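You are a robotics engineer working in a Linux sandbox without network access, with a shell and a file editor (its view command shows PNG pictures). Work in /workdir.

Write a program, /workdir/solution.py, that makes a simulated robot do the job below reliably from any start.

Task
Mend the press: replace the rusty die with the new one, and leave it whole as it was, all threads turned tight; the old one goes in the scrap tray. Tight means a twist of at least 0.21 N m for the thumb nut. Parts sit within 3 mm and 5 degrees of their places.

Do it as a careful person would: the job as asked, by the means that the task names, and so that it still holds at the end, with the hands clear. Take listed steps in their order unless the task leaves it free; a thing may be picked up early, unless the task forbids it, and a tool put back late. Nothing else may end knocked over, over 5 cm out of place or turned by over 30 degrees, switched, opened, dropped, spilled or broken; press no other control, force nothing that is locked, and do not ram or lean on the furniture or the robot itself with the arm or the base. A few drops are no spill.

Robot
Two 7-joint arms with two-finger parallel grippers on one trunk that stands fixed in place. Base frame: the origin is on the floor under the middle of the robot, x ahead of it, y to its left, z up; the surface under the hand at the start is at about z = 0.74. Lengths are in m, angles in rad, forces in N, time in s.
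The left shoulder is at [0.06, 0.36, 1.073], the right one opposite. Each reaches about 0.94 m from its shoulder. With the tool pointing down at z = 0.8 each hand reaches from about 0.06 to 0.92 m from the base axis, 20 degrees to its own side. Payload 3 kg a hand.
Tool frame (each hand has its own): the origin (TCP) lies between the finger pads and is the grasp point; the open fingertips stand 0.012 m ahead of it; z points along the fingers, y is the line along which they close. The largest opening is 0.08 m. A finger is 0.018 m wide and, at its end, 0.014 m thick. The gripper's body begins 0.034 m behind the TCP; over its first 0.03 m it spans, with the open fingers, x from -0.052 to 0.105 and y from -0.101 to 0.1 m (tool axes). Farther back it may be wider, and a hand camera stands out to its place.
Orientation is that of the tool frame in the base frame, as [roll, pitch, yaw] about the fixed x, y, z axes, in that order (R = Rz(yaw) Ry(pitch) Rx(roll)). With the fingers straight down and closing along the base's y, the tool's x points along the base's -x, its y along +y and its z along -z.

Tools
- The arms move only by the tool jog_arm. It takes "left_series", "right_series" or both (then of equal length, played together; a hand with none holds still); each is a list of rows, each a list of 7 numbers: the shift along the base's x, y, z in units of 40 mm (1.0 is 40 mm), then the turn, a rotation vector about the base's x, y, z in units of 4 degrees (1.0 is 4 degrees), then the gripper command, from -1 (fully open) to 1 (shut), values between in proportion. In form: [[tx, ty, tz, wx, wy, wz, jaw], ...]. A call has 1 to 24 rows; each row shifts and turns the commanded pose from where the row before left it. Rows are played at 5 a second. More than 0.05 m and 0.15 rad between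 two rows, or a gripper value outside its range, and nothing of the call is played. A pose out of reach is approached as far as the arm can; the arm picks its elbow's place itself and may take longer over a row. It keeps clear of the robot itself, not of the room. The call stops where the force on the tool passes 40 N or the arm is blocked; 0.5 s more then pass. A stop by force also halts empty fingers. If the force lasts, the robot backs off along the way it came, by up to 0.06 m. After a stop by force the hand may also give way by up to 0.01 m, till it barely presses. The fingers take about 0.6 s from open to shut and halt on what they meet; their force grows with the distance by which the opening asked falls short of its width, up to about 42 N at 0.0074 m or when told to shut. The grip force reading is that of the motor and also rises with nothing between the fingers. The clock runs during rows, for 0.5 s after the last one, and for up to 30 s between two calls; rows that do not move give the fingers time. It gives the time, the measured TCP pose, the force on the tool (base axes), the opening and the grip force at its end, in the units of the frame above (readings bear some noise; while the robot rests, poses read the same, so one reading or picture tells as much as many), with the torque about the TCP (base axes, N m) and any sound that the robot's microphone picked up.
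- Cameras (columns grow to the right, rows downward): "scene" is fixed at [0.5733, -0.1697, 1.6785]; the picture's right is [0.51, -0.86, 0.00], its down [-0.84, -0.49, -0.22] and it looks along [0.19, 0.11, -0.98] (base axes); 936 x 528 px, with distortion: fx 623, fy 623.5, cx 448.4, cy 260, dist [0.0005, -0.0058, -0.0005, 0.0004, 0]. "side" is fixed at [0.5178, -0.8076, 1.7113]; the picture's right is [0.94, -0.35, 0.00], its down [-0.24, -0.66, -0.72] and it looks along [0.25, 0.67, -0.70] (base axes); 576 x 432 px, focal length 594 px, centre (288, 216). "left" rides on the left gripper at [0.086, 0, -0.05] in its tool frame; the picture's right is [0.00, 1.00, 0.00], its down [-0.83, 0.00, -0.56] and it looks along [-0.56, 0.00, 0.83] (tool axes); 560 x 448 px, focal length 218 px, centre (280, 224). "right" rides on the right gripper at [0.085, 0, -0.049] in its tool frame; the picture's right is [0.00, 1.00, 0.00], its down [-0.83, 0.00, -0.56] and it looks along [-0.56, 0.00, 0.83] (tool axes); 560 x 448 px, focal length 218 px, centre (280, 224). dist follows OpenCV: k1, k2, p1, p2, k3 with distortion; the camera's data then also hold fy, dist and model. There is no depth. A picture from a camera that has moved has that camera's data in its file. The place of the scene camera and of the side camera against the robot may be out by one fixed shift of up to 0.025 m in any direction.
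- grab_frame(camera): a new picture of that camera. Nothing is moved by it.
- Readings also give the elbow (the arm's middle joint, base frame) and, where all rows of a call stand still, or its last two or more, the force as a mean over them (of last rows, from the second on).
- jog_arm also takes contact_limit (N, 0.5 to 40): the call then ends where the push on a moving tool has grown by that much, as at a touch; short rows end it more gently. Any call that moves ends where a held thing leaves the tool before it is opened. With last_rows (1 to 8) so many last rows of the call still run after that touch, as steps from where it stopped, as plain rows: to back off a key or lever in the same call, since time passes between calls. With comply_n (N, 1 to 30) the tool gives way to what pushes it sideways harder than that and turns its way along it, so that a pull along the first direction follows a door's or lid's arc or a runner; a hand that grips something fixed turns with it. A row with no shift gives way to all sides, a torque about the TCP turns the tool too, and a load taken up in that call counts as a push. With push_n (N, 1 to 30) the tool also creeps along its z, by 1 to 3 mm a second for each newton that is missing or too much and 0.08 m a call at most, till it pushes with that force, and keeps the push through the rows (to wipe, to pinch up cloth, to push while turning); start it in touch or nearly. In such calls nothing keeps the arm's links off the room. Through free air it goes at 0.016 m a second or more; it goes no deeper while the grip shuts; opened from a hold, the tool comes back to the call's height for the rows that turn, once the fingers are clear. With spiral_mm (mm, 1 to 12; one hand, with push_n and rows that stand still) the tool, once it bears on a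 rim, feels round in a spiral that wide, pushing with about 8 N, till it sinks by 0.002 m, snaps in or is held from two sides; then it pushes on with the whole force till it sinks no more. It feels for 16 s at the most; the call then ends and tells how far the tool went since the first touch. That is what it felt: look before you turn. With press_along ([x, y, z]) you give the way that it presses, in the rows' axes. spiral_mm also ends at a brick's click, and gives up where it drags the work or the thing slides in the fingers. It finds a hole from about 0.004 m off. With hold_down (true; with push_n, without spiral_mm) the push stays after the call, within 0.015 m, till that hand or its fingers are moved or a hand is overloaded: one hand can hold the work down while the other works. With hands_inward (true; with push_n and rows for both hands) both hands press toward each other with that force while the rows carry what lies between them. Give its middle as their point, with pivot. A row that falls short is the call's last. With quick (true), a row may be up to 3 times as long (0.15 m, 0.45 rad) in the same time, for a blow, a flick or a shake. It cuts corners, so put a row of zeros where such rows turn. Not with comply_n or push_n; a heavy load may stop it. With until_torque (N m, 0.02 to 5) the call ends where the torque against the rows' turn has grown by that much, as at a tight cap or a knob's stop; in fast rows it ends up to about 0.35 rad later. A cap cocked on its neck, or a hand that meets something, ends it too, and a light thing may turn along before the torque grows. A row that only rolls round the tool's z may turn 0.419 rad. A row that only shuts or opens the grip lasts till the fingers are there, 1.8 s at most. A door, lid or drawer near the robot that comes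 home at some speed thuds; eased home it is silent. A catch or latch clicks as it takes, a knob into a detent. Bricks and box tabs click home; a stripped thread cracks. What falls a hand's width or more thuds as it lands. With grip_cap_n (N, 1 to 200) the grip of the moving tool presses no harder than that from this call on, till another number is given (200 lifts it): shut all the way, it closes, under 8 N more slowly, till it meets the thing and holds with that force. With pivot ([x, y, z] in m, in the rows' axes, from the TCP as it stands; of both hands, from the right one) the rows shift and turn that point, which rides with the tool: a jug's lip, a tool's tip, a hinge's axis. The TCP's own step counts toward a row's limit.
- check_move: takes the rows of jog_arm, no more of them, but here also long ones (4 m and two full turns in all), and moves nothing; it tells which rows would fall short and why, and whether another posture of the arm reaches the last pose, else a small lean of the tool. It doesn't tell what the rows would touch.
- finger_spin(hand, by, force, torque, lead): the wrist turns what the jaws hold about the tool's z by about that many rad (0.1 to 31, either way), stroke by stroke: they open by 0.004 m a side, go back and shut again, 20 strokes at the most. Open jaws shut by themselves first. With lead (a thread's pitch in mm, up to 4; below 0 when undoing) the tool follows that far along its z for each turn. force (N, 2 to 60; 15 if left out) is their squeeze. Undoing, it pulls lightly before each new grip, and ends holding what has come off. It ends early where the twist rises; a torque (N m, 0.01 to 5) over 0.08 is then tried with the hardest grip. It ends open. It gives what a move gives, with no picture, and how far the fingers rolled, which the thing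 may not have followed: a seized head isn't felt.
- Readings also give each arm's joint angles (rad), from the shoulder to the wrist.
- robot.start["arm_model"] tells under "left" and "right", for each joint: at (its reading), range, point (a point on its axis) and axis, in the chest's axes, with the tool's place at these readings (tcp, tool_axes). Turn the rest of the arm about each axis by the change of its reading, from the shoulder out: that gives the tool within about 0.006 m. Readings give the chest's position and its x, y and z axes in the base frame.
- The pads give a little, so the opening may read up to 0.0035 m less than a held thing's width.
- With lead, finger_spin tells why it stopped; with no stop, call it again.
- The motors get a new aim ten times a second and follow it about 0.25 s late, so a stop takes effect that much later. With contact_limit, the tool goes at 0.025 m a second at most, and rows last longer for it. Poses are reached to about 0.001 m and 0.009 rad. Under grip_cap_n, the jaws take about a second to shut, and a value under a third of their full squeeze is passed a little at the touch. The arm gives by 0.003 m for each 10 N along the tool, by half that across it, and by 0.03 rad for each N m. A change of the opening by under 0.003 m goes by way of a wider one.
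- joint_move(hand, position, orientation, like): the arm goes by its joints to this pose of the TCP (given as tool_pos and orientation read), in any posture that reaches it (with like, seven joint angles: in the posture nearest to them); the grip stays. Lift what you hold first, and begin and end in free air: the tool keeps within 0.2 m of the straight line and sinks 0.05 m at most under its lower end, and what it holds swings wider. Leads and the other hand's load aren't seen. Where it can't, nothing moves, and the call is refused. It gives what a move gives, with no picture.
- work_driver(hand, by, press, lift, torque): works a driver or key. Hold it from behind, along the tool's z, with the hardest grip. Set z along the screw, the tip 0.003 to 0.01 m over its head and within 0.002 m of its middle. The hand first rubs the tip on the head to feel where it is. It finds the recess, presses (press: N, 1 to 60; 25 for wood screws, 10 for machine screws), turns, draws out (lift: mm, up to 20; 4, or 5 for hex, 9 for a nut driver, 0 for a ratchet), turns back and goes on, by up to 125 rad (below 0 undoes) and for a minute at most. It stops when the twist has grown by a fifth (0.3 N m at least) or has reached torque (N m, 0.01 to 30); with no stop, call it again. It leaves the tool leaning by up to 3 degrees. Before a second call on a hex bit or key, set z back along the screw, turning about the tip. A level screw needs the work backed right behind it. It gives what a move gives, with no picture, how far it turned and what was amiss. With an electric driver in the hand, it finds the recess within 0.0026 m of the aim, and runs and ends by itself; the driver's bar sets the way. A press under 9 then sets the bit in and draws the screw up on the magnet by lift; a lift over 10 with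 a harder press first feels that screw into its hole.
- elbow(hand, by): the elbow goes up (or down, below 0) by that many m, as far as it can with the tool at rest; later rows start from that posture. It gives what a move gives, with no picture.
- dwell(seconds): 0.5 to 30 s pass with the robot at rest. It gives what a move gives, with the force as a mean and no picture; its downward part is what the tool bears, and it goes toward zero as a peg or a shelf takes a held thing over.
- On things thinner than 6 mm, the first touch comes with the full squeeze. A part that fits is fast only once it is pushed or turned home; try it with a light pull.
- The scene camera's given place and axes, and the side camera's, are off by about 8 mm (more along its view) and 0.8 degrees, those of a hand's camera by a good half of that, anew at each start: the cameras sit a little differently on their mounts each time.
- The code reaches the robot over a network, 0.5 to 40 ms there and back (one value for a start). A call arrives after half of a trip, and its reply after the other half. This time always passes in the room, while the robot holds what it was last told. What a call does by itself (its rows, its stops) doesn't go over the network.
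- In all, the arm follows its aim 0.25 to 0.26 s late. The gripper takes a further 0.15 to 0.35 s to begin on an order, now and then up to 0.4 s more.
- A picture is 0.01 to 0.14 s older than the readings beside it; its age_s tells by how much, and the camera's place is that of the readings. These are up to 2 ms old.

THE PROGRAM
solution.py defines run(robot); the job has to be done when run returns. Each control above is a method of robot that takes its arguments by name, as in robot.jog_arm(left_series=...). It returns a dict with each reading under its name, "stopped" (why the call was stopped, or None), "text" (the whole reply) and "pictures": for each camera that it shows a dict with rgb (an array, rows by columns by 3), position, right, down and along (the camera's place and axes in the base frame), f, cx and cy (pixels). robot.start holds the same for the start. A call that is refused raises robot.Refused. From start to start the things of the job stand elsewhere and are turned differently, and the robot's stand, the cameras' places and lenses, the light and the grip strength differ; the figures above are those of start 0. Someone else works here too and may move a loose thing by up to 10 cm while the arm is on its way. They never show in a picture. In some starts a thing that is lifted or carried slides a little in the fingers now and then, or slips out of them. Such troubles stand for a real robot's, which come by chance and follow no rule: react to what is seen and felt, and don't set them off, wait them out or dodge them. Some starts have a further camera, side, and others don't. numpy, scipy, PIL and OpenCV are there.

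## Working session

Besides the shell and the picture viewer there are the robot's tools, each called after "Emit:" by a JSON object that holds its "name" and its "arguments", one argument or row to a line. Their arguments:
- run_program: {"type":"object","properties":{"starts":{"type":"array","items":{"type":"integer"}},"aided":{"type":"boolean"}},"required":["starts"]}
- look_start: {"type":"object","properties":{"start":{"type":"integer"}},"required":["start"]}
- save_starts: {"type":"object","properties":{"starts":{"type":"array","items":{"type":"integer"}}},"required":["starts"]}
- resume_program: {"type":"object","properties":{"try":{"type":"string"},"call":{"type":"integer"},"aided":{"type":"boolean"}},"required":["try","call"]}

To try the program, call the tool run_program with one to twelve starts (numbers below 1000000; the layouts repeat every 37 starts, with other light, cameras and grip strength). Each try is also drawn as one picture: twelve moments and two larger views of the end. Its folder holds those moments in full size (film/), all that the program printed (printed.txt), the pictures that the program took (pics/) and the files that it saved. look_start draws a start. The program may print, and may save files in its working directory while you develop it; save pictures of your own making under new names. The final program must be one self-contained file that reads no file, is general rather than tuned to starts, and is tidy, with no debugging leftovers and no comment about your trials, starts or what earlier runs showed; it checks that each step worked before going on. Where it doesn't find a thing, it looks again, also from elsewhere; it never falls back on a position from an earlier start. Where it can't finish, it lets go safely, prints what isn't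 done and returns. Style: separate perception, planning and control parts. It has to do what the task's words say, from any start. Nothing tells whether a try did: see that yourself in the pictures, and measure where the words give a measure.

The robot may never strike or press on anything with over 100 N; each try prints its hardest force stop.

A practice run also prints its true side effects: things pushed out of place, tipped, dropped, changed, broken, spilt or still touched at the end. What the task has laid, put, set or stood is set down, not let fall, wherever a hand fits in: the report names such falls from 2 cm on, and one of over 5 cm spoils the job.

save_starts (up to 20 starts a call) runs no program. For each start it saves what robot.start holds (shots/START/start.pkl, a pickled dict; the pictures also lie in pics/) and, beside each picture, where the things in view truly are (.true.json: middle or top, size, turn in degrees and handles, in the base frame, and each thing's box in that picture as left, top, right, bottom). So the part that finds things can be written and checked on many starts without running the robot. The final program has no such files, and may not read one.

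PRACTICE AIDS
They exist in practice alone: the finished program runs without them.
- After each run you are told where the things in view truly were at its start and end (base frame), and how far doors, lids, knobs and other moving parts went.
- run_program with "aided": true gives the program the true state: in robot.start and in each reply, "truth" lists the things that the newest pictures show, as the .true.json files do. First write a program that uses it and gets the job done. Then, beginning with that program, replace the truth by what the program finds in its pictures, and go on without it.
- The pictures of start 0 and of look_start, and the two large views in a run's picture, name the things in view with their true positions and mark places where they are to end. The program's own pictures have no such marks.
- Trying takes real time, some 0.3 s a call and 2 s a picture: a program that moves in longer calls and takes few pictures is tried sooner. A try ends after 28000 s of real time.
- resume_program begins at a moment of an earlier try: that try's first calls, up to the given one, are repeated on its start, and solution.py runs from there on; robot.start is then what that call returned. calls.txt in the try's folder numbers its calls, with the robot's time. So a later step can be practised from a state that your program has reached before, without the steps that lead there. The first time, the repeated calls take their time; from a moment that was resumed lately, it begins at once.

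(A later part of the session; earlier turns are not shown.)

```bash
cd /workdir && cat src/a_geometry.py src/b_vision.py
```

```text
"""Mend the press: take it apart, scrap the rusty die, fit the new one and screw it together again.

The file has five parts: geometry and the shapes of things, perception (fitting those shapes to the
edges in pictures), planning (reach, clearance, grasps, free places), control (moving one arm), and
the job that strings them together. Lengths are in metres, angles in degrees unless named otherwise.
"""
import functools
import itertools
from dataclasses import dataclass

import cv2
import numpy as np
from scipy import ndimage
from scipy.optimize import least_squares
from scipy.spatial import cKDTree
from scipy.spatial.transform import Rotation

# ======================================================================================== geometry

UP = np.array([0.0, 0.0, 1.0])
DOWNWARD = np.diag([-1.0, 1.0, -1.0])       # tool axes with the fingers straight down, at yaw 0


def turn(axis, degrees):
    """The rotation about an axis, given as 'x', 'y', 'z' or as a unit vector."""
    axis = np.eye(3)['xyz'.index(axis)] if isinstance(axis, str) else np.asarray(axis)
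    return Rotation.from_rotvec(axis * np.radians(degrees)).as_matrix()


def angle_between(a, b):
    return np.degrees(np.arctan2(np.linalg.norm(np.cross(a, b)), np.dot(a, b)))


def least_turn(a, b):
    """The smallest rotation that takes the direction a to the direction b."""
    axis = np.cross(a, b)
    return turn(axis / max(np.linalg.norm(axis), 1e-12), angle_between(a, b))


def wrapped(degrees, period=360.0):
    return (degrees + period / 2) % period - period / 2


def grid(*axes):
    """All combinations of the values on these axes, one in each row."""
    return np.stack(np.meshgrid(*axes, indexing='ij'), -1).reshape(-1, len(axes))


def spaced(low, high, step):
    """Evenly spaced values from low to high, both included, at most step apart."""
    return np.linspace(low, high, int(np.ceil((high - low) / step - 1e-9)) + 1)


class Pose:
    """A rigid placement: position p and rotation matrix R."""

    def __init__(self, p=(0.0, 0.0, 0.0), R=np.eye(3)):
        self.p, self.R = np.array(p, float), np.array(R, float)

    def __matmul__(self, other):
        return Pose(self.outward(other.p), self.R @ other.R)

    def inverse(self):
        return Pose(-self.p @ self.R, self.R.T)

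    def outward(self, points):
        return np.asarray(points) @ self.R.T + self.p

    def inward(self, points):
        return (np.asarray(points) - self.p) @ self.R

    def shifted(self, shift):
        return Pose(self.p + shift, self.R)

    def raised(self, height):
        return self.shifted(UP * height)

    def nudged(self, twist):
        """Shifted by twist[:3] and turned about its own origin by the rotation vector twist[3:]."""
        return Pose(self.p + twist[:3], Rotation.from_rotvec(twist[3:]).as_matrix() @ self.R)

    @property
    def yaw(self):
        level = least_turn(self.R[:, 2], UP) @ self.R
        return np.degrees(np.arctan2(level[1, 0], level[0, 0]))

    @property
    def tilt(self):
        return angle_between(self.R[:, 2], UP)


EDGE_STEP = 0.002


def segment(a, b):
    """Sample points and tangents along a straight edge."""
    a, b = np.array(a, float), np.array(b, float)
    length = np.linalg.norm(b - a)
    count = int(length / EDGE_STEP)
    share = (np.arange(count)[:, None] + 0.5) / max(count, 1)
    return np.hstack([a + share * (b - a), np.tile((b - a) / max(length, 1e-9), (count, 1))])


def circle(x, y, z, radius):
    """Sample points and tangents along a level circle."""
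    angle = spaced(0, 2 * np.pi, EDGE_STEP / radius)[1:]
    cos, sin = np.cos(angle), np.sin(angle)
    return np.column_stack([x + radius * cos, y + radius * sin, z + 0 * cos, -sin, cos, 0 * cos])


def rectangle(x, y, z):
    """Sample points and tangents along a level rectangle with these x and y ranges."""
    corners = [(x[0], y[0], z), (x[1], y[0], z), (x[1], y[1], z), (x[0], y[1], z)]
    return np.vstack([segment(corners[i - 1], corners[i]) for i in range(4)])


def about(half, middle=0.0):
    return middle - half, middle + half


class Box:
    """A solid box, given by its x, y and z ranges. A plain one shows no edges of its own."""

    def __init__(self, x, y, z, plain=False):
        self.low, self.high = np.sort([x, y, z]).T
        uprights = [segment((a, b, z[0]), (a, b, z[1])) for a in x for b in y]
        self.lines = np.vstack([rectangle(x, y, z[0]), rectangle(x, y, z[1]), *uprights])[:0 if plain else None]

    def edges(self, eye):
        return self.lines

    def span(self, origins, rays, shrink=0.0):
        """Where rays enter and leave the solid, in multiples of their length."""
        a, b = (self.low + shrink - origins) / rays, (self.high - shrink - origins) / rays
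        return np.minimum(a, b).max(-1), np.maximum(a, b).min(-1)

    def distance(self, points):
        out = np.maximum(self.low - points, points - self.high)
        return np.linalg.norm(np.maximum(out, 0), axis=-1) + np.minimum(out.max(-1), 0)

    def surface(self, step):
        points = grid(*(spaced(a, b, step) for a, b in zip(self.low, self.high)))
        return points[self.distance(points) > -1e-6]


class Cylinder:
    """A solid cylinder along z, given by its middle, its radius and its z range."""

    def __init__(self, x, y, radius, z):
        self.middle, self.radius = np.array([x, y]), radius
        self.low, self.high = np.array([x - radius, y - radius, z[0]]), np.array([x + radius, y + radius, z[1]])
        self.lines = np.vstack([circle(x, y, height, radius) for height in z])

    def edges(self, eye):
        away = eye[:2] - self.middle
        half = np.arccos(min(1.0, self.radius / max(np.linalg.norm(away), 1e-9)))
        angles = np.arctan2(away[1], away[0]) + np.array([half, -half])
        sides = self.middle + self.radius * np.column_stack([np.cos(angles), np.sin(angles)])
        return np.vstack([self.lines, *(segment((*side, self.low[2]), (*side, self.high[2])) for side in sides)])

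    def span(self, origins, rays, shrink=0.0):
        start, flat = origins[..., :2] - self.middle, rays[..., :2]
        a, b = (flat * flat).sum(-1), (start * flat).sum(-1)
        root = np.sqrt(np.maximum(b * b - a * ((start * start).sum(-1) - (self.radius - shrink) ** 2), 0))
        foot = (self.low[2] + shrink - origins[..., 2]) / rays[..., 2]
        top = (self.high[2] - shrink - origins[..., 2]) / rays[..., 2]
        return np.maximum((-b - root) / a, np.minimum(foot, top)), np.minimum((root - b) / a, np.maximum(foot, top))

    def distance(self, points):
        out = np.stack([np.linalg.norm(points[..., :2] - self.middle, axis=-1) - self.radius,
                        np.maximum(self.low[2] - points[..., 2], points[..., 2] - self.high[2])], -1)
        return np.linalg.norm(np.maximum(out, 0), axis=-1) + np.minimum(out.max(-1), 0)

    def surface(self, step):
        angles = spaced(0, 2 * np.pi, step / self.radius)[1:]
        wall = grid([self.radius], angles, spaced(self.low[2], self.high[2], step))
        ends = grid(spaced(0, self.radius, step)[:-1], angles[::2], [self.low[2], self.high[2]])
        radius, angle, height = np.vstack([wall, ends]).T
        return np.column_stack([self.middle[0] + radius * np.cos(angle), self.middle[1] + radius * np.sin(angle),
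                                height])


class Shape:
    """A union of solids, with further lines (holes, labels, chamfers) drawn on them."""

    def __init__(self, solids, marks=()):
        self.solids, self.marks = solids, list(marks)
        self.low = np.min([solid.low for solid in solids], 0)
        self.high = np.max([solid.high for solid in solids], 0)

    def edges(self, eye):
        """Points and tangents of the edges that an eye at this place sees."""
        lines = np.vstack([solid.edges(eye) for solid in self.solids] + self.marks)
        rays = eye - lines[:, :3] + 1e-9
        across = np.linalg.norm(np.cross(lines[:, 3:], rays), axis=1) / np.linalg.norm(rays, axis=1)
        seen = across > 0.35
        for solid in self.solids:
            enter, leave = solid.span(lines[:, :3], rays, 0.0003)
            seen &= np.maximum(enter, 0) >= np.minimum(leave, 1)
        return lines[seen]

    def distance(self, points):
        return np.min([solid.distance(points) for solid in self.solids], 0)

    @functools.cache
    def surface(self, step):
        points = np.vstack([solid.surface(step) for solid in self.solids])
        return points[self.distance(points) > -0.0005]


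# ------------------------------------------------------------------- the shapes of the job's things
# The press, the tray and the block have their origin on the bench under their middle, the loose
# parts have it in their middle. All are long along their own y.

POST_Y = 0.058
THREAD_PITCH = 0.00125


def press_shape(assembled):
    """The fixed part of the press, alone or with its bridge, nuts and die in place."""
    solids = [Box(about(0.05), about(0.1), (0, 0.012)), Box(about(0.026), about(0.036), (0.012, 0.022))]
    marks = [rectangle((-0.046, -0.031), about(0.035), 0.012)]
    for y in about(POST_Y):
        solids += [Cylinder(0, y, 0.013, (0.012, 0.034)), Cylinder(0, y, 0.006, (0.034, 0.064)),
                   Cylinder(0, y, 0.004, (0.064, 0.0845))]
        if assembled:
            solids += [Cylinder(0, y, 0.015, (0.068, 0.082)), Cylinder(0, y, 0.011, (0.034, 0.056))]
    if assembled:
        solids += [Box(about(0.013), about(0.02), (0.022, 0.039)), Box(about(0.021), about(0.076), (0.056, 0.068)),
                   Cylinder(0, 0, 0.0135, (0.068, 0.096)), Cylinder(0, 0, 0.006, (0.096, 0.1))]
    return Shape(solids, marks)


def die_shape():
    ribs = [Box((side * 0.004, side * 0.013), about(0.02), (0.0045, 0.0135), plain=True) for side in (-1, 1)]
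    profile = [(0.004, 0.0045), (0.004, 0.011), (0.0065, 0.0135), (0.013, 0.0135), (0.013, 0.0045)]
    marks = []
    for side in (-1, 1):
        marks += [segment((side * x, -0.02, z), (side * x, 0.02, z)) for x, z in profile[:-1]]
        marks += [segment((side * a[0], y, a[1]), (side * b[0], y, b[1]))
                  for a, b in zip(profile, profile[1:]) for y in about(0.02)]
    return Shape([Box(about(0.013), about(0.02), (-0.0135, 0.0045)), *ribs], marks)


def bridge_shape():
    return Shape([Box(about(0.021), about(0.076), (-0.011, 0.001)), Cylinder(0, 0, 0.0135, (0.001, 0.029)),
                  Cylinder(0, 0, 0.006, (0.029, 0.033)),
                  *(Cylinder(0, y, 0.011, (-0.033, -0.011)) for y in about(POST_Y))],
                 [circle(0, y, 0.001, 0.0062) for y in about(POST_Y)])


def tray_shape():
    walls = [Box((side * 0.052, side * 0.055), about(0.08), (0, 0.032), plain=True) for side in (-1, 1)]
    walls += [Box(about(0.055), (side * 0.077, side * 0.08), (0, 0.032), plain=True) for side in (-1, 1)]
    return Shape([Box(about(0.055), about(0.08), (0, 0.004), plain=True), *walls],
                 [rectangle(about(0.055), about(0.08), z) for z in (0, 0.032)])


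@functools.cache
def hand_shape(opening):
    """The gripper with its camera and wrist, in the tool frame, at an opening given in whole mm."""
    gap = opening / 2000
    fingers = [Box(about(half), (side * gap, side * (gap + thick)), z, plain=True) for side in (-1, 1)
               for half, thick, z in ((0.009, 0.0145, (0, 0.012)), (0.009, 0.018, (-0.012, 0)),
                                      (0.0105, 0.027, (-0.034, -0.012)))]
    return Shape(fingers + [Box(x, y, z, plain=True) for x, y, z in (
        (about(0.021), about(0.102), (-0.05, -0.034)), (about(0.032), about(0.102), (-0.11, -0.05)),
        ((-0.054, -0.028), about(0.018), (-0.092, -0.045)), (about(0.055), about(0.055), (-0.25, -0.11)),
        ((0.03, 0.08), about(0.016), (-0.11, -0.07)), ((0.074, 0.119), about(0.017), (-0.092, -0.048)))])


BARE_PRESS, WHOLE_PRESS = press_shape(False), press_shape(True)
DIE, BRIDGE, TRAY = die_shape(), bridge_shape(), tray_shape()
NUT = Shape([Cylinder(0, 0, 0.015, about(0.007))], [circle(0, 0, z, 0.00425) for z in about(0.007)])
BLOCK = Shape([Box(about(0.035), about(0.045), (0, 0.018))])


@dataclass(eq=False)
class Thing:
    """Something on the bench, with the pose in which it was last known (None if it is not)."""
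    name: str
    shape: Shape
    pose: Pose = None


@dataclass(eq=False)
class Grip:
    """A way to hold a part: the line along which the fingers close, the width there, the height in the part
    at which that line lies, and how far behind it the grasp point stays."""
    across: np.ndarray
    width: float
    height: float
    back: float


@dataclass(eq=False)
class Part(Thing):
    """A loose part: its place in the press, the ways it can lie (upright first) and be held (best first)."""
    seat: Pose = None
    rests: tuple = (np.eye(3),)
    grips: tuple = ()
    rusty: bool = False
    sure: bool = False          # whether the pose is good enough to act on without a closer look

    def like(self, pose, reference):
        """Of the poses that look the same as this one, the one nearest to the reference rotation."""
        if self.shape is NUT:
            axis = pose.R[:, 2] * np.copysign(1, pose.R[:, 2] @ reference[:, 2])
            return Pose(pose.p, least_turn(reference[:, 2], axis) @ reference)
        return Pose(pose.p, max((pose.R, pose.R @ turn('z', 180)), key=lambda R: np.trace(reference.T @ R)))

    def gap(self, a, b):
        """The distance and the angle between two poses of the part."""
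        turned = Rotation.from_matrix(self.like(a, b.R).R @ b.R.T)
        return np.linalg.norm(a.p - b.p), np.degrees(turned.magnitude())


def new_parts():
    """The two nuts, the bridge, the rusty die and the new die."""
    x, y = np.eye(3)[:2]
    nuts = [Part(f'{side} thumb nut', NUT, seat=Pose((0, post, 0.075)), rests=(np.eye(3), turn('x', 90)),
                 grips=tuple(Grip(turn('z', yaw) @ x, 0.03, 0, 0.007) for yaw in range(0, 180, 15)))
            for side, post in zip(('right', 'left'), about(POST_Y))]
    bridge = Part('bridge', BRIDGE, seat=Pose((0, 0, 0.067)),
                  rests=(np.eye(3), turn('y', 66), turn('y', 105), turn('x', 153)),
                  grips=(Grip(x, 0.042, -0.005, 0.009), Grip(y, 0.027, 0.018, 0.004)))
    dies = [Part(name, DIE, seat=Pose((0, 0, 0.0255)), rests=(np.eye(3), turn('y', 90), turn('x', 90), turn('y', 180)),
                 grips=(Grip(x, 0.026, 0, 0.0125), Grip(y, 0.04, 0, 0.0125)), rusty=rusty)
            for name, rusty in (('rusty die', True), ('new die', False))]
    return nuts, bridge, *dies


# ====================================================================================== perception

ALL_WAYS = np.eye(6)
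ON_A_PLANE = ALL_WAYS[:, [0, 1, 5]]
SIGHT_LINES = np.array([[np.sqrt(1 - z * z) * np.cos(2.39996 * i), np.sqrt(1 - z * z) * np.sin(2.39996 * i), z]
                        for i, z in enumerate(np.linspace(-0.997, 0.997, 300))], np.float32)


class View:
    """One picture as a pinhole view: where its edges are, and what stands in front of them."""

    def __init__(self, picture, mount=Pose(), hand=None):
        self.focal = np.array([picture['f'], picture.get('fy', picture['f'])])
        self.centre = np.array([picture['cx'], picture['cy']]) - 0.5
        rgb = np.ascontiguousarray(picture['rgb'])
        if picture.get('dist') is not None:
            lens = np.array([[self.focal[0], 0, self.centre[0]], [0, self.focal[1], self.centre[1]], [0, 0, 1]])
            maps = cv2.initUndistortRectifyMap(lens, np.array(picture['dist'], float), None, lens,
                                               rgb.shape[1::-1], cv2.CV_32FC1)
            rgb = cv2.remap(rgb, *maps, cv2.INTER_CUBIC, borderMode=cv2.BORDER_REPLICATE)
        self.rgb = rgb.astype(np.float32) * (140 / np.percentile(rgb, 60))
        self.size = np.array(rgb.shape[1::-1])
        axes = np.column_stack([picture['right'], picture['down'], picture['along']])
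        self.reported = Pose(picture['position'], Rotation.from_matrix(axes).as_matrix())
        self.eye = self.reported @ mount
        self.hand = hand
        self.slope, self.faint = self.gradient(0.8)
        self.cover([])

    def gradient(self, blur):
        """The colour slopes along columns and rows, and the strength below which an edge is faint."""
        smooth = cv2.GaussianBlur(self.rgb, (0, 0), blur)
        slope = [cv2.Sobel(smooth, -1, *order) * (blur + 0.6) / 11.2 for order in ((1, 0), (0, 1))]
        return slope, max(3.0, 3 * np.percentile(np.sqrt((slope[0] ** 2 + slope[1] ** 2).sum(-1)), 35))

    def project(self, points):
        """Pixels and depths of points given in the base frame."""
        local = self.eye.inward(points)
        return local[..., :2] / np.maximum(local[..., 2:], 1e-4) * self.focal + self.centre, local[..., 2]

    def cover(self, things):
        """Takes note of known things: what they hide, and which edges are theirs."""
        self.depth = np.full(self.size[::-1], np.inf, np.float32)
        self.taken = np.zeros(self.size[::-1], np.uint8)
        self.fields = {}
        for thing in things:
            self.render(thing.shape.solids, thing.pose)
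        for thing in things:
            self.taken[self.cells(self.outline(thing.shape, thing.pose)[1])] = 1
        self.taken = cv2.dilate(self.taken, np.ones((5, 5), np.uint8))
        if self.hand:
            self.render(self.hand.shape.solids[:8], self.hand.pose)
        self.depth = cv2.erode(self.depth, np.ones((3, 3), np.uint8))
        self.depth[:3], self.depth[-3:], self.depth[:, :3], self.depth[:, -3:] = 0, 0, 0, 0

    def render(self, solids, pose):
        for solid in solids:
            pixels = self.project(pose.outward(grid(*zip(solid.low, solid.high))))[0]
            low, high = (np.clip(bound, 0, self.size).astype(int) for bound in (pixels.min(0), pixels.max(0) + 2))
            columns, rows = np.meshgrid(*((np.arange(a, b) - c) / f
                                          for a, b, c, f in zip(low, high, self.centre, self.focal)))
            rays = np.dstack([columns, rows, np.ones_like(rows)]) @ (self.eye.R.T @ pose.R) + 1e-9
            enter, leave = solid.span(pose.inward(self.eye.p), rays)
            patch = self.depth[low[1]:high[1], low[0]:high[0]]
            np.minimum(patch, np.where((enter < leave) & (enter > 0), enter, np.inf), out=patch, casting='unsafe')

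    def cells(self, pixels):
        """The row and column indices nearest to these pixels."""
        columns, rows = np.moveaxis(np.clip(pixels + 0.5, 0, self.size - 1).astype(np.int32), -1, 0)
        return rows, columns

    def sees(self, points, slack=0.003):
        pixels, depth = self.project(points)
        return (depth > 0.02) & (depth < self.depth[self.cells(pixels)] + slack)

    def outline(self, shape, pose):
        """The visible edge points of a shape: in space, in the picture, and their normals there."""
        lines = shape.edges(pose.inward(self.eye.p))
        lines = lines[self.sees(pose.outward(lines[:, :3]))]
        points = pose.outward(lines[:, :3])
        pixels = self.project(points)[0]
        along = self.project(points + lines[:, 3:] @ pose.R.T * 1e-4)[0] - pixels
        return points, pixels, along[:, ::-1] * [-1, 1] / np.linalg.norm(along, axis=1, keepdims=True)

    def nearest_edges(self, pixels, normals, reach):
        """For each point, the offset along its normal to an edge that runs the same way, and how clear that is."""
        offsets = spaced(-reach - 0.25, reach + 0.25, 0.25)
        probes = (pixels[:, None] + offsets[:, None] * normals[:, None]).astype(np.float32)
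        dx, dy = (cv2.remap(slope, probes, None, cv2.INTER_LINEAR) for slope in self.slope)
        across = ((dx * normals[:, None, :1] + dy * normals[:, None, 1:]) ** 2).sum(-1)
        total = (dx * dx + dy * dy).sum(-1)
        peak = (across[:, 1:-1] >= across[:, :-2]) & (across[:, 1:-1] > across[:, 2:])
        clear = peak * np.maximum((3 * across - 2 * total) / (total + self.faint ** 2), 0)[:, 1:-1]
        best = (clear * across[:, 1:-1] ** 0.25 * np.exp(-(offsets[1:-1] / reach) ** 2)).argmax(1)
        return offsets[1:-1][best], clear[np.arange(len(best)), best]

    def direction_field(self, distance, grain):
        """Edge directions (as doubled angles) at a grain given in m, without the edges of known things."""
        blur = round(max(0.8, 0.6 * grain * self.focal[0] / distance), 1)
        if blur not in self.fields:
            (dx, dy), faint = self.gradient(blur)
            xx, yy, xy = (dx * dx).sum(-1), (dy * dy).sum(-1), (dx * dy).sum(-1)
            field = np.dstack([yy - xx, -2 * xy]) / (xx + yy + faint ** 2)[..., None]
            self.fields[blur] = (field * (1 - 0.7 * self.taken[..., None])).astype(np.float32)
        return self.fields[blur]


@functools.cache
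def templates(shape):
    """For each line of sight, an even choice of the shape's visible edge points and tangents."""
    count = 48 if np.linalg.norm(shape.high - shape.low) < 0.1 else 128
    chosen = []
    for sight in SIGHT_LINES:
        lines = shape.edges(sight * 0.4)
        chosen.append(lines[np.linspace(0, len(lines) - 1, count).astype(int)])
    return np.array(chosen, np.float32)


def rough_scores(shape, places, rotations, views, grain):
    """How well the edges in the views run along the shape's outline, for many poses at once."""
    total, weight = np.zeros(len(places)), np.full(len(places), 0.15 + 0.1 * len(views))
    for view in views:
        field = view.direction_field(np.linalg.norm(places.mean(0) - view.eye.p), grain)
        for start in range(0, len(places), 4000):
            batch = slice(start, start + 4000)
            origin = view.eye.inward(places[batch]).astype(np.float32)[:, None]
            axes = (rotations[batch].transpose(0, 2, 1) @ view.eye.R).astype(np.float32)
            lines = templates(shape)[((axes * origin).sum(-1) @ SIGHT_LINES.T).argmin(1)]
            points, tangents = lines[..., :3] @ axes + origin, lines[..., 3:] @ axes
            depth = np.maximum(points[..., 2], 1e-4)
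            x, y = points[..., 0] / depth, points[..., 1] / depth
            cells = view.cells(np.dstack([x, y]) * view.focal.astype(np.float32) + view.centre.astype(np.float32))
            seen = (depth > 0.02) & (depth < view.depth[cells] + 0.004)
            tx, ty = tangents[..., 0] - x * tangents[..., 2], tangents[..., 1] - y * tangents[..., 2]
            found = field[cells]
            match = (found[..., 0] * (tx * tx - ty * ty) + found[..., 1] * 2 * tx * ty) / (tx * tx + ty * ty + 1e-6)
            total[batch] += (match * seen).mean(1)
            weight[batch] += 0.9 * seen.mean(1)
    return total / weight


def refine(shape, pose, views, ways=ALL_WAYS, reaches=(4, 3, 3, 2, 2, 1.5, 1.5)):
    """Moves a pose, in the given ways only, until the shape's outline lies on the edges in the views."""
    damping = ways.T @ np.diag([3e4] * 3 + [30.0] * 3) @ ways
    for reach in reaches:
        normal_matrix, pull = damping.copy(), np.zeros(ways.shape[1])
        for view in views:
            points, pixels, normals = view.outline(shape, pose)
            if len(points) == 0:
                continue
            offsets, clear = view.nearest_edges(pixels, normals, reach)
            local = view.eye.inward(points)
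            sideways = normals * view.focal / local[:, 2:]
            slope = np.column_stack([sideways, -(sideways * local[:, :2]).sum(1) / local[:, 2]]) @ view.eye.R.T
            jacobian = np.hstack([slope, np.cross(points - pose.p, slope)]) @ ways
            weights = clear / (1 + (2.5 * offsets / reach) ** 2)
            normal_matrix += jacobian.T @ (jacobian * weights[:, None])
            pull += jacobian.T @ (weights * offsets)
        pose = pose.nudged(ways @ np.linalg.solve(normal_matrix, pull))
    return pose


def agreement(shape, pose, views):
    """The share, from 0 to 1, of the shape's outline that lies on clear edges in the views."""
    total, count = 0.0, 12.0
    for view in views:
        _, pixels, normals = view.outline(shape, pose)
        if len(pixels):
            offsets, clear = view.nearest_edges(pixels, normals, 2.0)
            total, count = total + (clear * np.exp(-0.5 * (offsets / 1.2) ** 2)).sum(), count + len(pixels)
    return total / count
```

```bash
cd /workdir && cat src/c_search.py
```

```text
@dataclass
class Match:
    pose: Pose
    score: float


def yawed(rest, step, span=360):
    return Rotation.from_euler('z', np.arange(-span / 2, span / 2, step)[:, None], degrees=True).as_matrix() @ rest


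def all_pairs(places, rotations):
    return np.repeat(places, len(rotations), 0), np.tile(rotations, (len(places), 1, 1))


def leaders(scores, places, rotations, count, near=0.008):
    """The indices of the best poses, leaving out those that are close to a better one."""
    order = np.argsort(-scores)[:5000]
    picks = []
    while len(order) and len(picks) < count:
        picks.append(order[0])
        alike = np.abs((rotations[order] * rotations[order[0]]).sum(1)).min(1) > 0.95
        order = order[~alike | (np.linalg.norm(places[order] - places[order[0]], axis=1) > near)]
    return picks


def find_level(shape, views, places, rotations, grain, ways=ON_A_PLANE):
    """The best match of a large shape that stands level at one of these places, turned in one of these ways."""
    places, rotations = all_pairs(places, rotations)
    picks = leaders(rough_scores(shape, places, rotations, views, grain), places, rotations, 4, 3 * grain)
    poses = [refine(shape, Pose(places[k], rotations[k]), views, ways, (7, 6, 4, 4, 3, 3, 2, 2, 1.5, 1.5, 1.5))
             for k in picks]
    return max((Match(pose, agreement(shape, pose, views)) for pose in poses), key=lambda match: match.score)


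def tinted(view, places, test, radius):
    """Those places round which most of the picture passes the colour test."""
    size = max(3, int(2 * radius * view.focal[0] / np.linalg.norm(places.mean(0) - view.eye.p)))
    share = cv2.blur(test(*np.moveaxis(view.rgb, -1, 0)).astype(np.float32), (size, size))
    return places[(share[view.cells(view.project(places)[0])] > 0.55) & view.sees(places)]


def is_dark(red, green, blue):
    return red + green + blue < 320


def is_red(red, green, blue):
    return red > 1.35 * green + 5


def calibrate(sightings, press):
    """From the press as each view shows it: the true pose of the press, and how each camera sits on its mount."""
    cameras = sorted({camera for camera, _, _ in sightings})
    slack = np.concatenate([[0.005] * 3 + [0.01] * 3 if camera in ('left', 'right') else [0.02] * 3 + [0.015] * 3
                            for camera in cameras])
    seen = []
    for camera, view, pose in sightings:
        points, pixels, _ = view.outline(WHOLE_PRESS, pose)
        seen.append((camera, view, pose.inward(points[::12]), pixels[::12]))

    def unpack(values):
        mounts = {camera: Pose().nudged(values[4 + 6 * i:10 + 6 * i]) for i, camera in enumerate(cameras)}
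        return press.nudged(np.r_[values[:3], 0, 0, values[3]]), mounts

    def misfit(values):
        pose, mounts = unpack(values)
        errors = [values[4:] / slack]
        for camera, view, points, pixels in seen:
            local = (view.reported @ mounts[camera]).inward(pose.outward(points))
            errors.append((local[:, :2] / local[:, 2:] * view.focal + view.centre - pixels).ravel())
        return np.concatenate(errors)

    solution = least_squares(misfit, np.zeros(4 + len(slack)), x_scale=0.01)
    return *unpack(solution.x), np.sqrt(np.mean(solution.fun[len(slack):] ** 2))


class Relief:
    """The heights of the bench and of the known things on it, within a box of places."""
    STEP = 0.002

    def __init__(self, things, level, places):
        self.corner = places[:, :2].min(0) - 0.1
        axes = [np.arange(low, high, self.STEP) for low, high in zip(self.corner, places[:, :2].max(0) + 0.1)]
        sky = grid(*axes, [level + 1.0])
        heights = np.full(len(sky), level)
        for thing in things:
            near = np.flatnonzero(np.abs(sky[:, :2] - thing.pose.p[:2]).max(1) < 0.12)
            for solid in thing.shape.solids:
                enter, leave = solid.span(thing.pose.inward(sky[near]), -UP @ thing.pose.R + 1e-9, 0.0005)
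                heights[near] = np.maximum(heights[near], np.where(enter < leave, level + 1.0005 - enter, level))
        self.heights = ndimage.minimum_filter(heights.reshape(len(axes[0]), -1), 2)

    def lower(self, shape, places, rotations):
        """The places at which the shape, let down from above, first touches."""
        hull = shape.surface(0.013).astype(np.float32)
        places = np.array(places)
        for start in range(0, len(places), 4000):
            batch = slice(start, start + 4000)
            offsets = hull @ rotations[batch].transpose(0, 2, 1).astype(np.float32)
            cells = (offsets[..., :2] + (places[batch, None, :2] - self.corner).astype(np.float32)) / self.STEP + 0.5
            cells = np.clip(cells.astype(np.int32), 0, np.array(self.heights.shape) - 1)
            places[batch, 2] = (self.heights[cells[..., 0], cells[..., 1]] - offsets[..., 2]).max(1)
        return places


def busy(places, views, radius):
    """Those places round which the views that see them show edges that no known thing accounts for."""
    votes, voters = np.zeros(len(places)), np.zeros(len(places))
    for view in views:
        distance = np.linalg.norm(places.mean(0) - view.eye.p)
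        edges = np.linalg.norm(view.direction_field(distance, 0.003), axis=-1) > 0.45
        size = max(3, int(2 * radius * view.focal[0] / distance))
        share = cv2.blur(edges.astype(np.float32), (size, size))[view.cells(view.project(places)[0])]
        seen = view.sees(places, 0.05)
        votes, voters = votes + seen * (share > 0.12), voters + seen
    return places[votes > 0.6 * voters]


def looks_rusty(shape, pose, views):
    """Whether the faces that a shape in this pose shows are red-brown."""
    points, red = pose.outward(0.8 * shape.surface(0.006)), []
    for view in views:
        colours = view.rgb[view.cells(view.project(points[view.sees(points, 0.0)])[0])]
        red += list(is_red(*colours.T))
    return len(red) > 0 and np.mean(red) > 0.4


def settle_match(part, pose, views, relief):
    """Refines a rough pose; it ends level on its support if the pictures allow that."""
    free = refine(part.shape, pose, views)
    best = Match(free, agreement(part.shape, free, views))
    lows = [sign * rest[2] * flip for rest in part.rests for flip in ([1, 1, 1], [-1, -1, 1])
            for sign in ((1, -1) if part.shape is NUT else (1,))]
    for start in (free, pose):
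        up = start.R @ min(lows, key=lambda low: angle_between(start.R @ low, UP))
        if angle_between(up, UP) < 12:
            R = least_turn(up, UP) @ start.R
            level = refine(part.shape, Pose(relief.lower(part.shape, [start.p], R[None])[0], R), views, ON_A_PLANE)
            score = agreement(part.shape, level, views)
            if score > 0.92 * best.score:
                return Match(level, score)
    return best


def recognise(part, views, others, level, places, any_way, seats=(), count=1):
    """The best matches of a part that lies at one of these places, upright or any way, or in one of the seats."""
    for view in views:
        view.cover(others)
    relief, random = Relief(others, level, places), np.random.default_rng(0)
    places = busy(places, views, 0.022)
    matches = [Match(pose, agreement(part.shape, pose, views))
               for pose in (refine(part.shape, seat, views, ALL_WAYS[:, :3]) for seat in seats)]
    if len(places):
        step = 5 if part.shape is BRIDGE else 10
        rotations = [np.eye(3)[None] if part.shape is NUT else yawed(part.rests[0], step, 180)]
        rotations += [yawed(rest, 1.5 * step) for rest in part.rests[1:] if any_way]
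        places, rotations = all_pairs(places, np.concatenate(rotations))
        scores = np.zeros(0)
        for spread in ((1.5, 1.2, 1.0, 0.7, 0.4, 0) if any_way else (0,)):
            fresh = slice(len(scores), None)
            places[fresh] = relief.lower(part.shape, places[fresh], rotations[fresh])
            scores = np.r_[scores, rough_scores(part.shape, places[fresh], rotations[fresh], views, 0.003)]
            if spread:
                picks = np.repeat(leaders(scores, places, rotations, int(40 * spread), 0.005), int(200 / spread))
                wobble = Rotation.from_rotvec(random.normal(0, 0.02 * step * spread, (len(picks), 3))).as_matrix()
                places = np.r_[places, places[picks] + random.normal(0, 0.003 * spread, (len(picks), 3))]
                rotations = np.r_[rotations, wobble @ rotations[picks]]
        matches += [settle_match(part, Pose(places[k], rotations[k]), views, relief)
                    for k in leaders(scores, places, rotations, 3 + 3 * count)]
    best = []
    for match in sorted(matches, key=lambda match: -match.score):
        if (all(np.linalg.norm(match.pose.p - other.pose.p) > 0.03 for other in best)
                and (part.shape is not DIE or part.rusty == looks_rusty(DIE, match.pose, views))):
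            best.append(match)
    return best[:count]


def find_held(part, view, held):
    """The pose of a held part in the tool frame, sought round the one believed; it can slide along the pads."""
    tool = view.hand.pose
    view.cover([])
    slides = grid(spaced(-0.016, 0.016, 0.002), [0], spaced(-0.006, 0.016, 0.002))
    pitches = Rotation.from_euler('y', spaced(-40, 40, 4)[:, None], degrees=True).as_matrix()
    places, rotations = all_pairs(tool.outward(held.p + slides), tool.R @ pitches @ held.R)
    scores = rough_scores(part.shape, places, rotations, [view], 0.0015)
    ways = np.kron(np.eye(2), tool.R)[:, [0, 2, 4]]
    starts = [tool @ held] + [Pose(places[k], rotations[k]) for k in leaders(scores, places, rotations, 4, 0.003)]
    poses = [refine(part.shape, start, [view], ways) for start in starts]
    best = max((Match(pose, agreement(part.shape, pose, [view])) for pose in poses), key=lambda match: match.score)
    return Match(part.like(tool.inverse() @ best.pose, held.R), best.score)


class Surface:
    """Which parts of the bench top are bare, and where tall clutter stands, from views of all of it."""
    STEP = 0.005
    X, Y = np.arange(0.4, 1.2, STEP), np.arange(-0.7, 0.7, STEP)

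    def __init__(self, views, press, things):
        places = grid(self.X, self.Y, [press.p[2]])
        pictured, bare, known = np.any([self.read(view, places, press, things) for view in views], 0)
        known = ndimage.binary_dilation(known, iterations=3)
        on_bench = np.cumsum(bare, 0) > 0
        tall = ndimage.binary_opening(on_bench & pictured & ~bare & ~known, np.ones((11, 11)))
        inside = ndimage.distance_transform_edt(tall).ravel() * self.STEP
        rim = (inside > 0) & (inside < 0.11)
        self.clutter = places[rim] + np.outer(2.2 * inside[rim], UP)
        self.room = ndimage.distance_transform_edt(bare | known) * self.STEP
        self.open = on_bench & ~ndimage.binary_erosion(tall, iterations=4)

    def read(self, view, places, press, things):
        """Which places a view shows, which of them as smooth bench top, and which are behind known things."""
        view.cover(things)
        cells = view.cells(view.project(places)[0])
        pictured = view.sees(places)
        known = ~pictured & view.sees(places, 0.03)
        strength = np.sqrt((view.slope[0] ** 2 + view.slope[1] ** 2).sum(-1))
        regions = ndimage.label(ndimage.binary_erosion(strength < 1.3 * view.faint))[0][cells] * pictured
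        ring = (np.linalg.norm(places - press.p, axis=1) < 0.2) & (regions > 0)
        bare = np.zeros(len(places), bool)
        if ring.any():
            bare = regions == np.bincount(regions[ring]).argmax()
            ratio = np.log((view.rgb[cells] + 1) / np.median(view.rgb[cells][bare & ring] + 1, 0))
            bare &= (np.ptp(ratio, axis=1) < 0.15) & (np.abs(ratio.mean(1)) < 0.45)
        return np.reshape([pictured, bare, known], (3, len(self.X), -1))

    def cells(self, points):
        cells = np.round((points[..., :2] - [self.X[0], self.Y[0]]) / self.STEP).astype(int)
        return tuple(np.moveaxis(np.clip(cells, 0, np.array(self.room.shape) - 1), -1, 0))

    def room_at(self, points):
        """How far the bench is bare round these points."""
        return self.room[self.cells(points)]

    def holds(self, places):
        """Which of these places are on the bench and outside the clutter."""
        return self.open[self.cells(places)]
```

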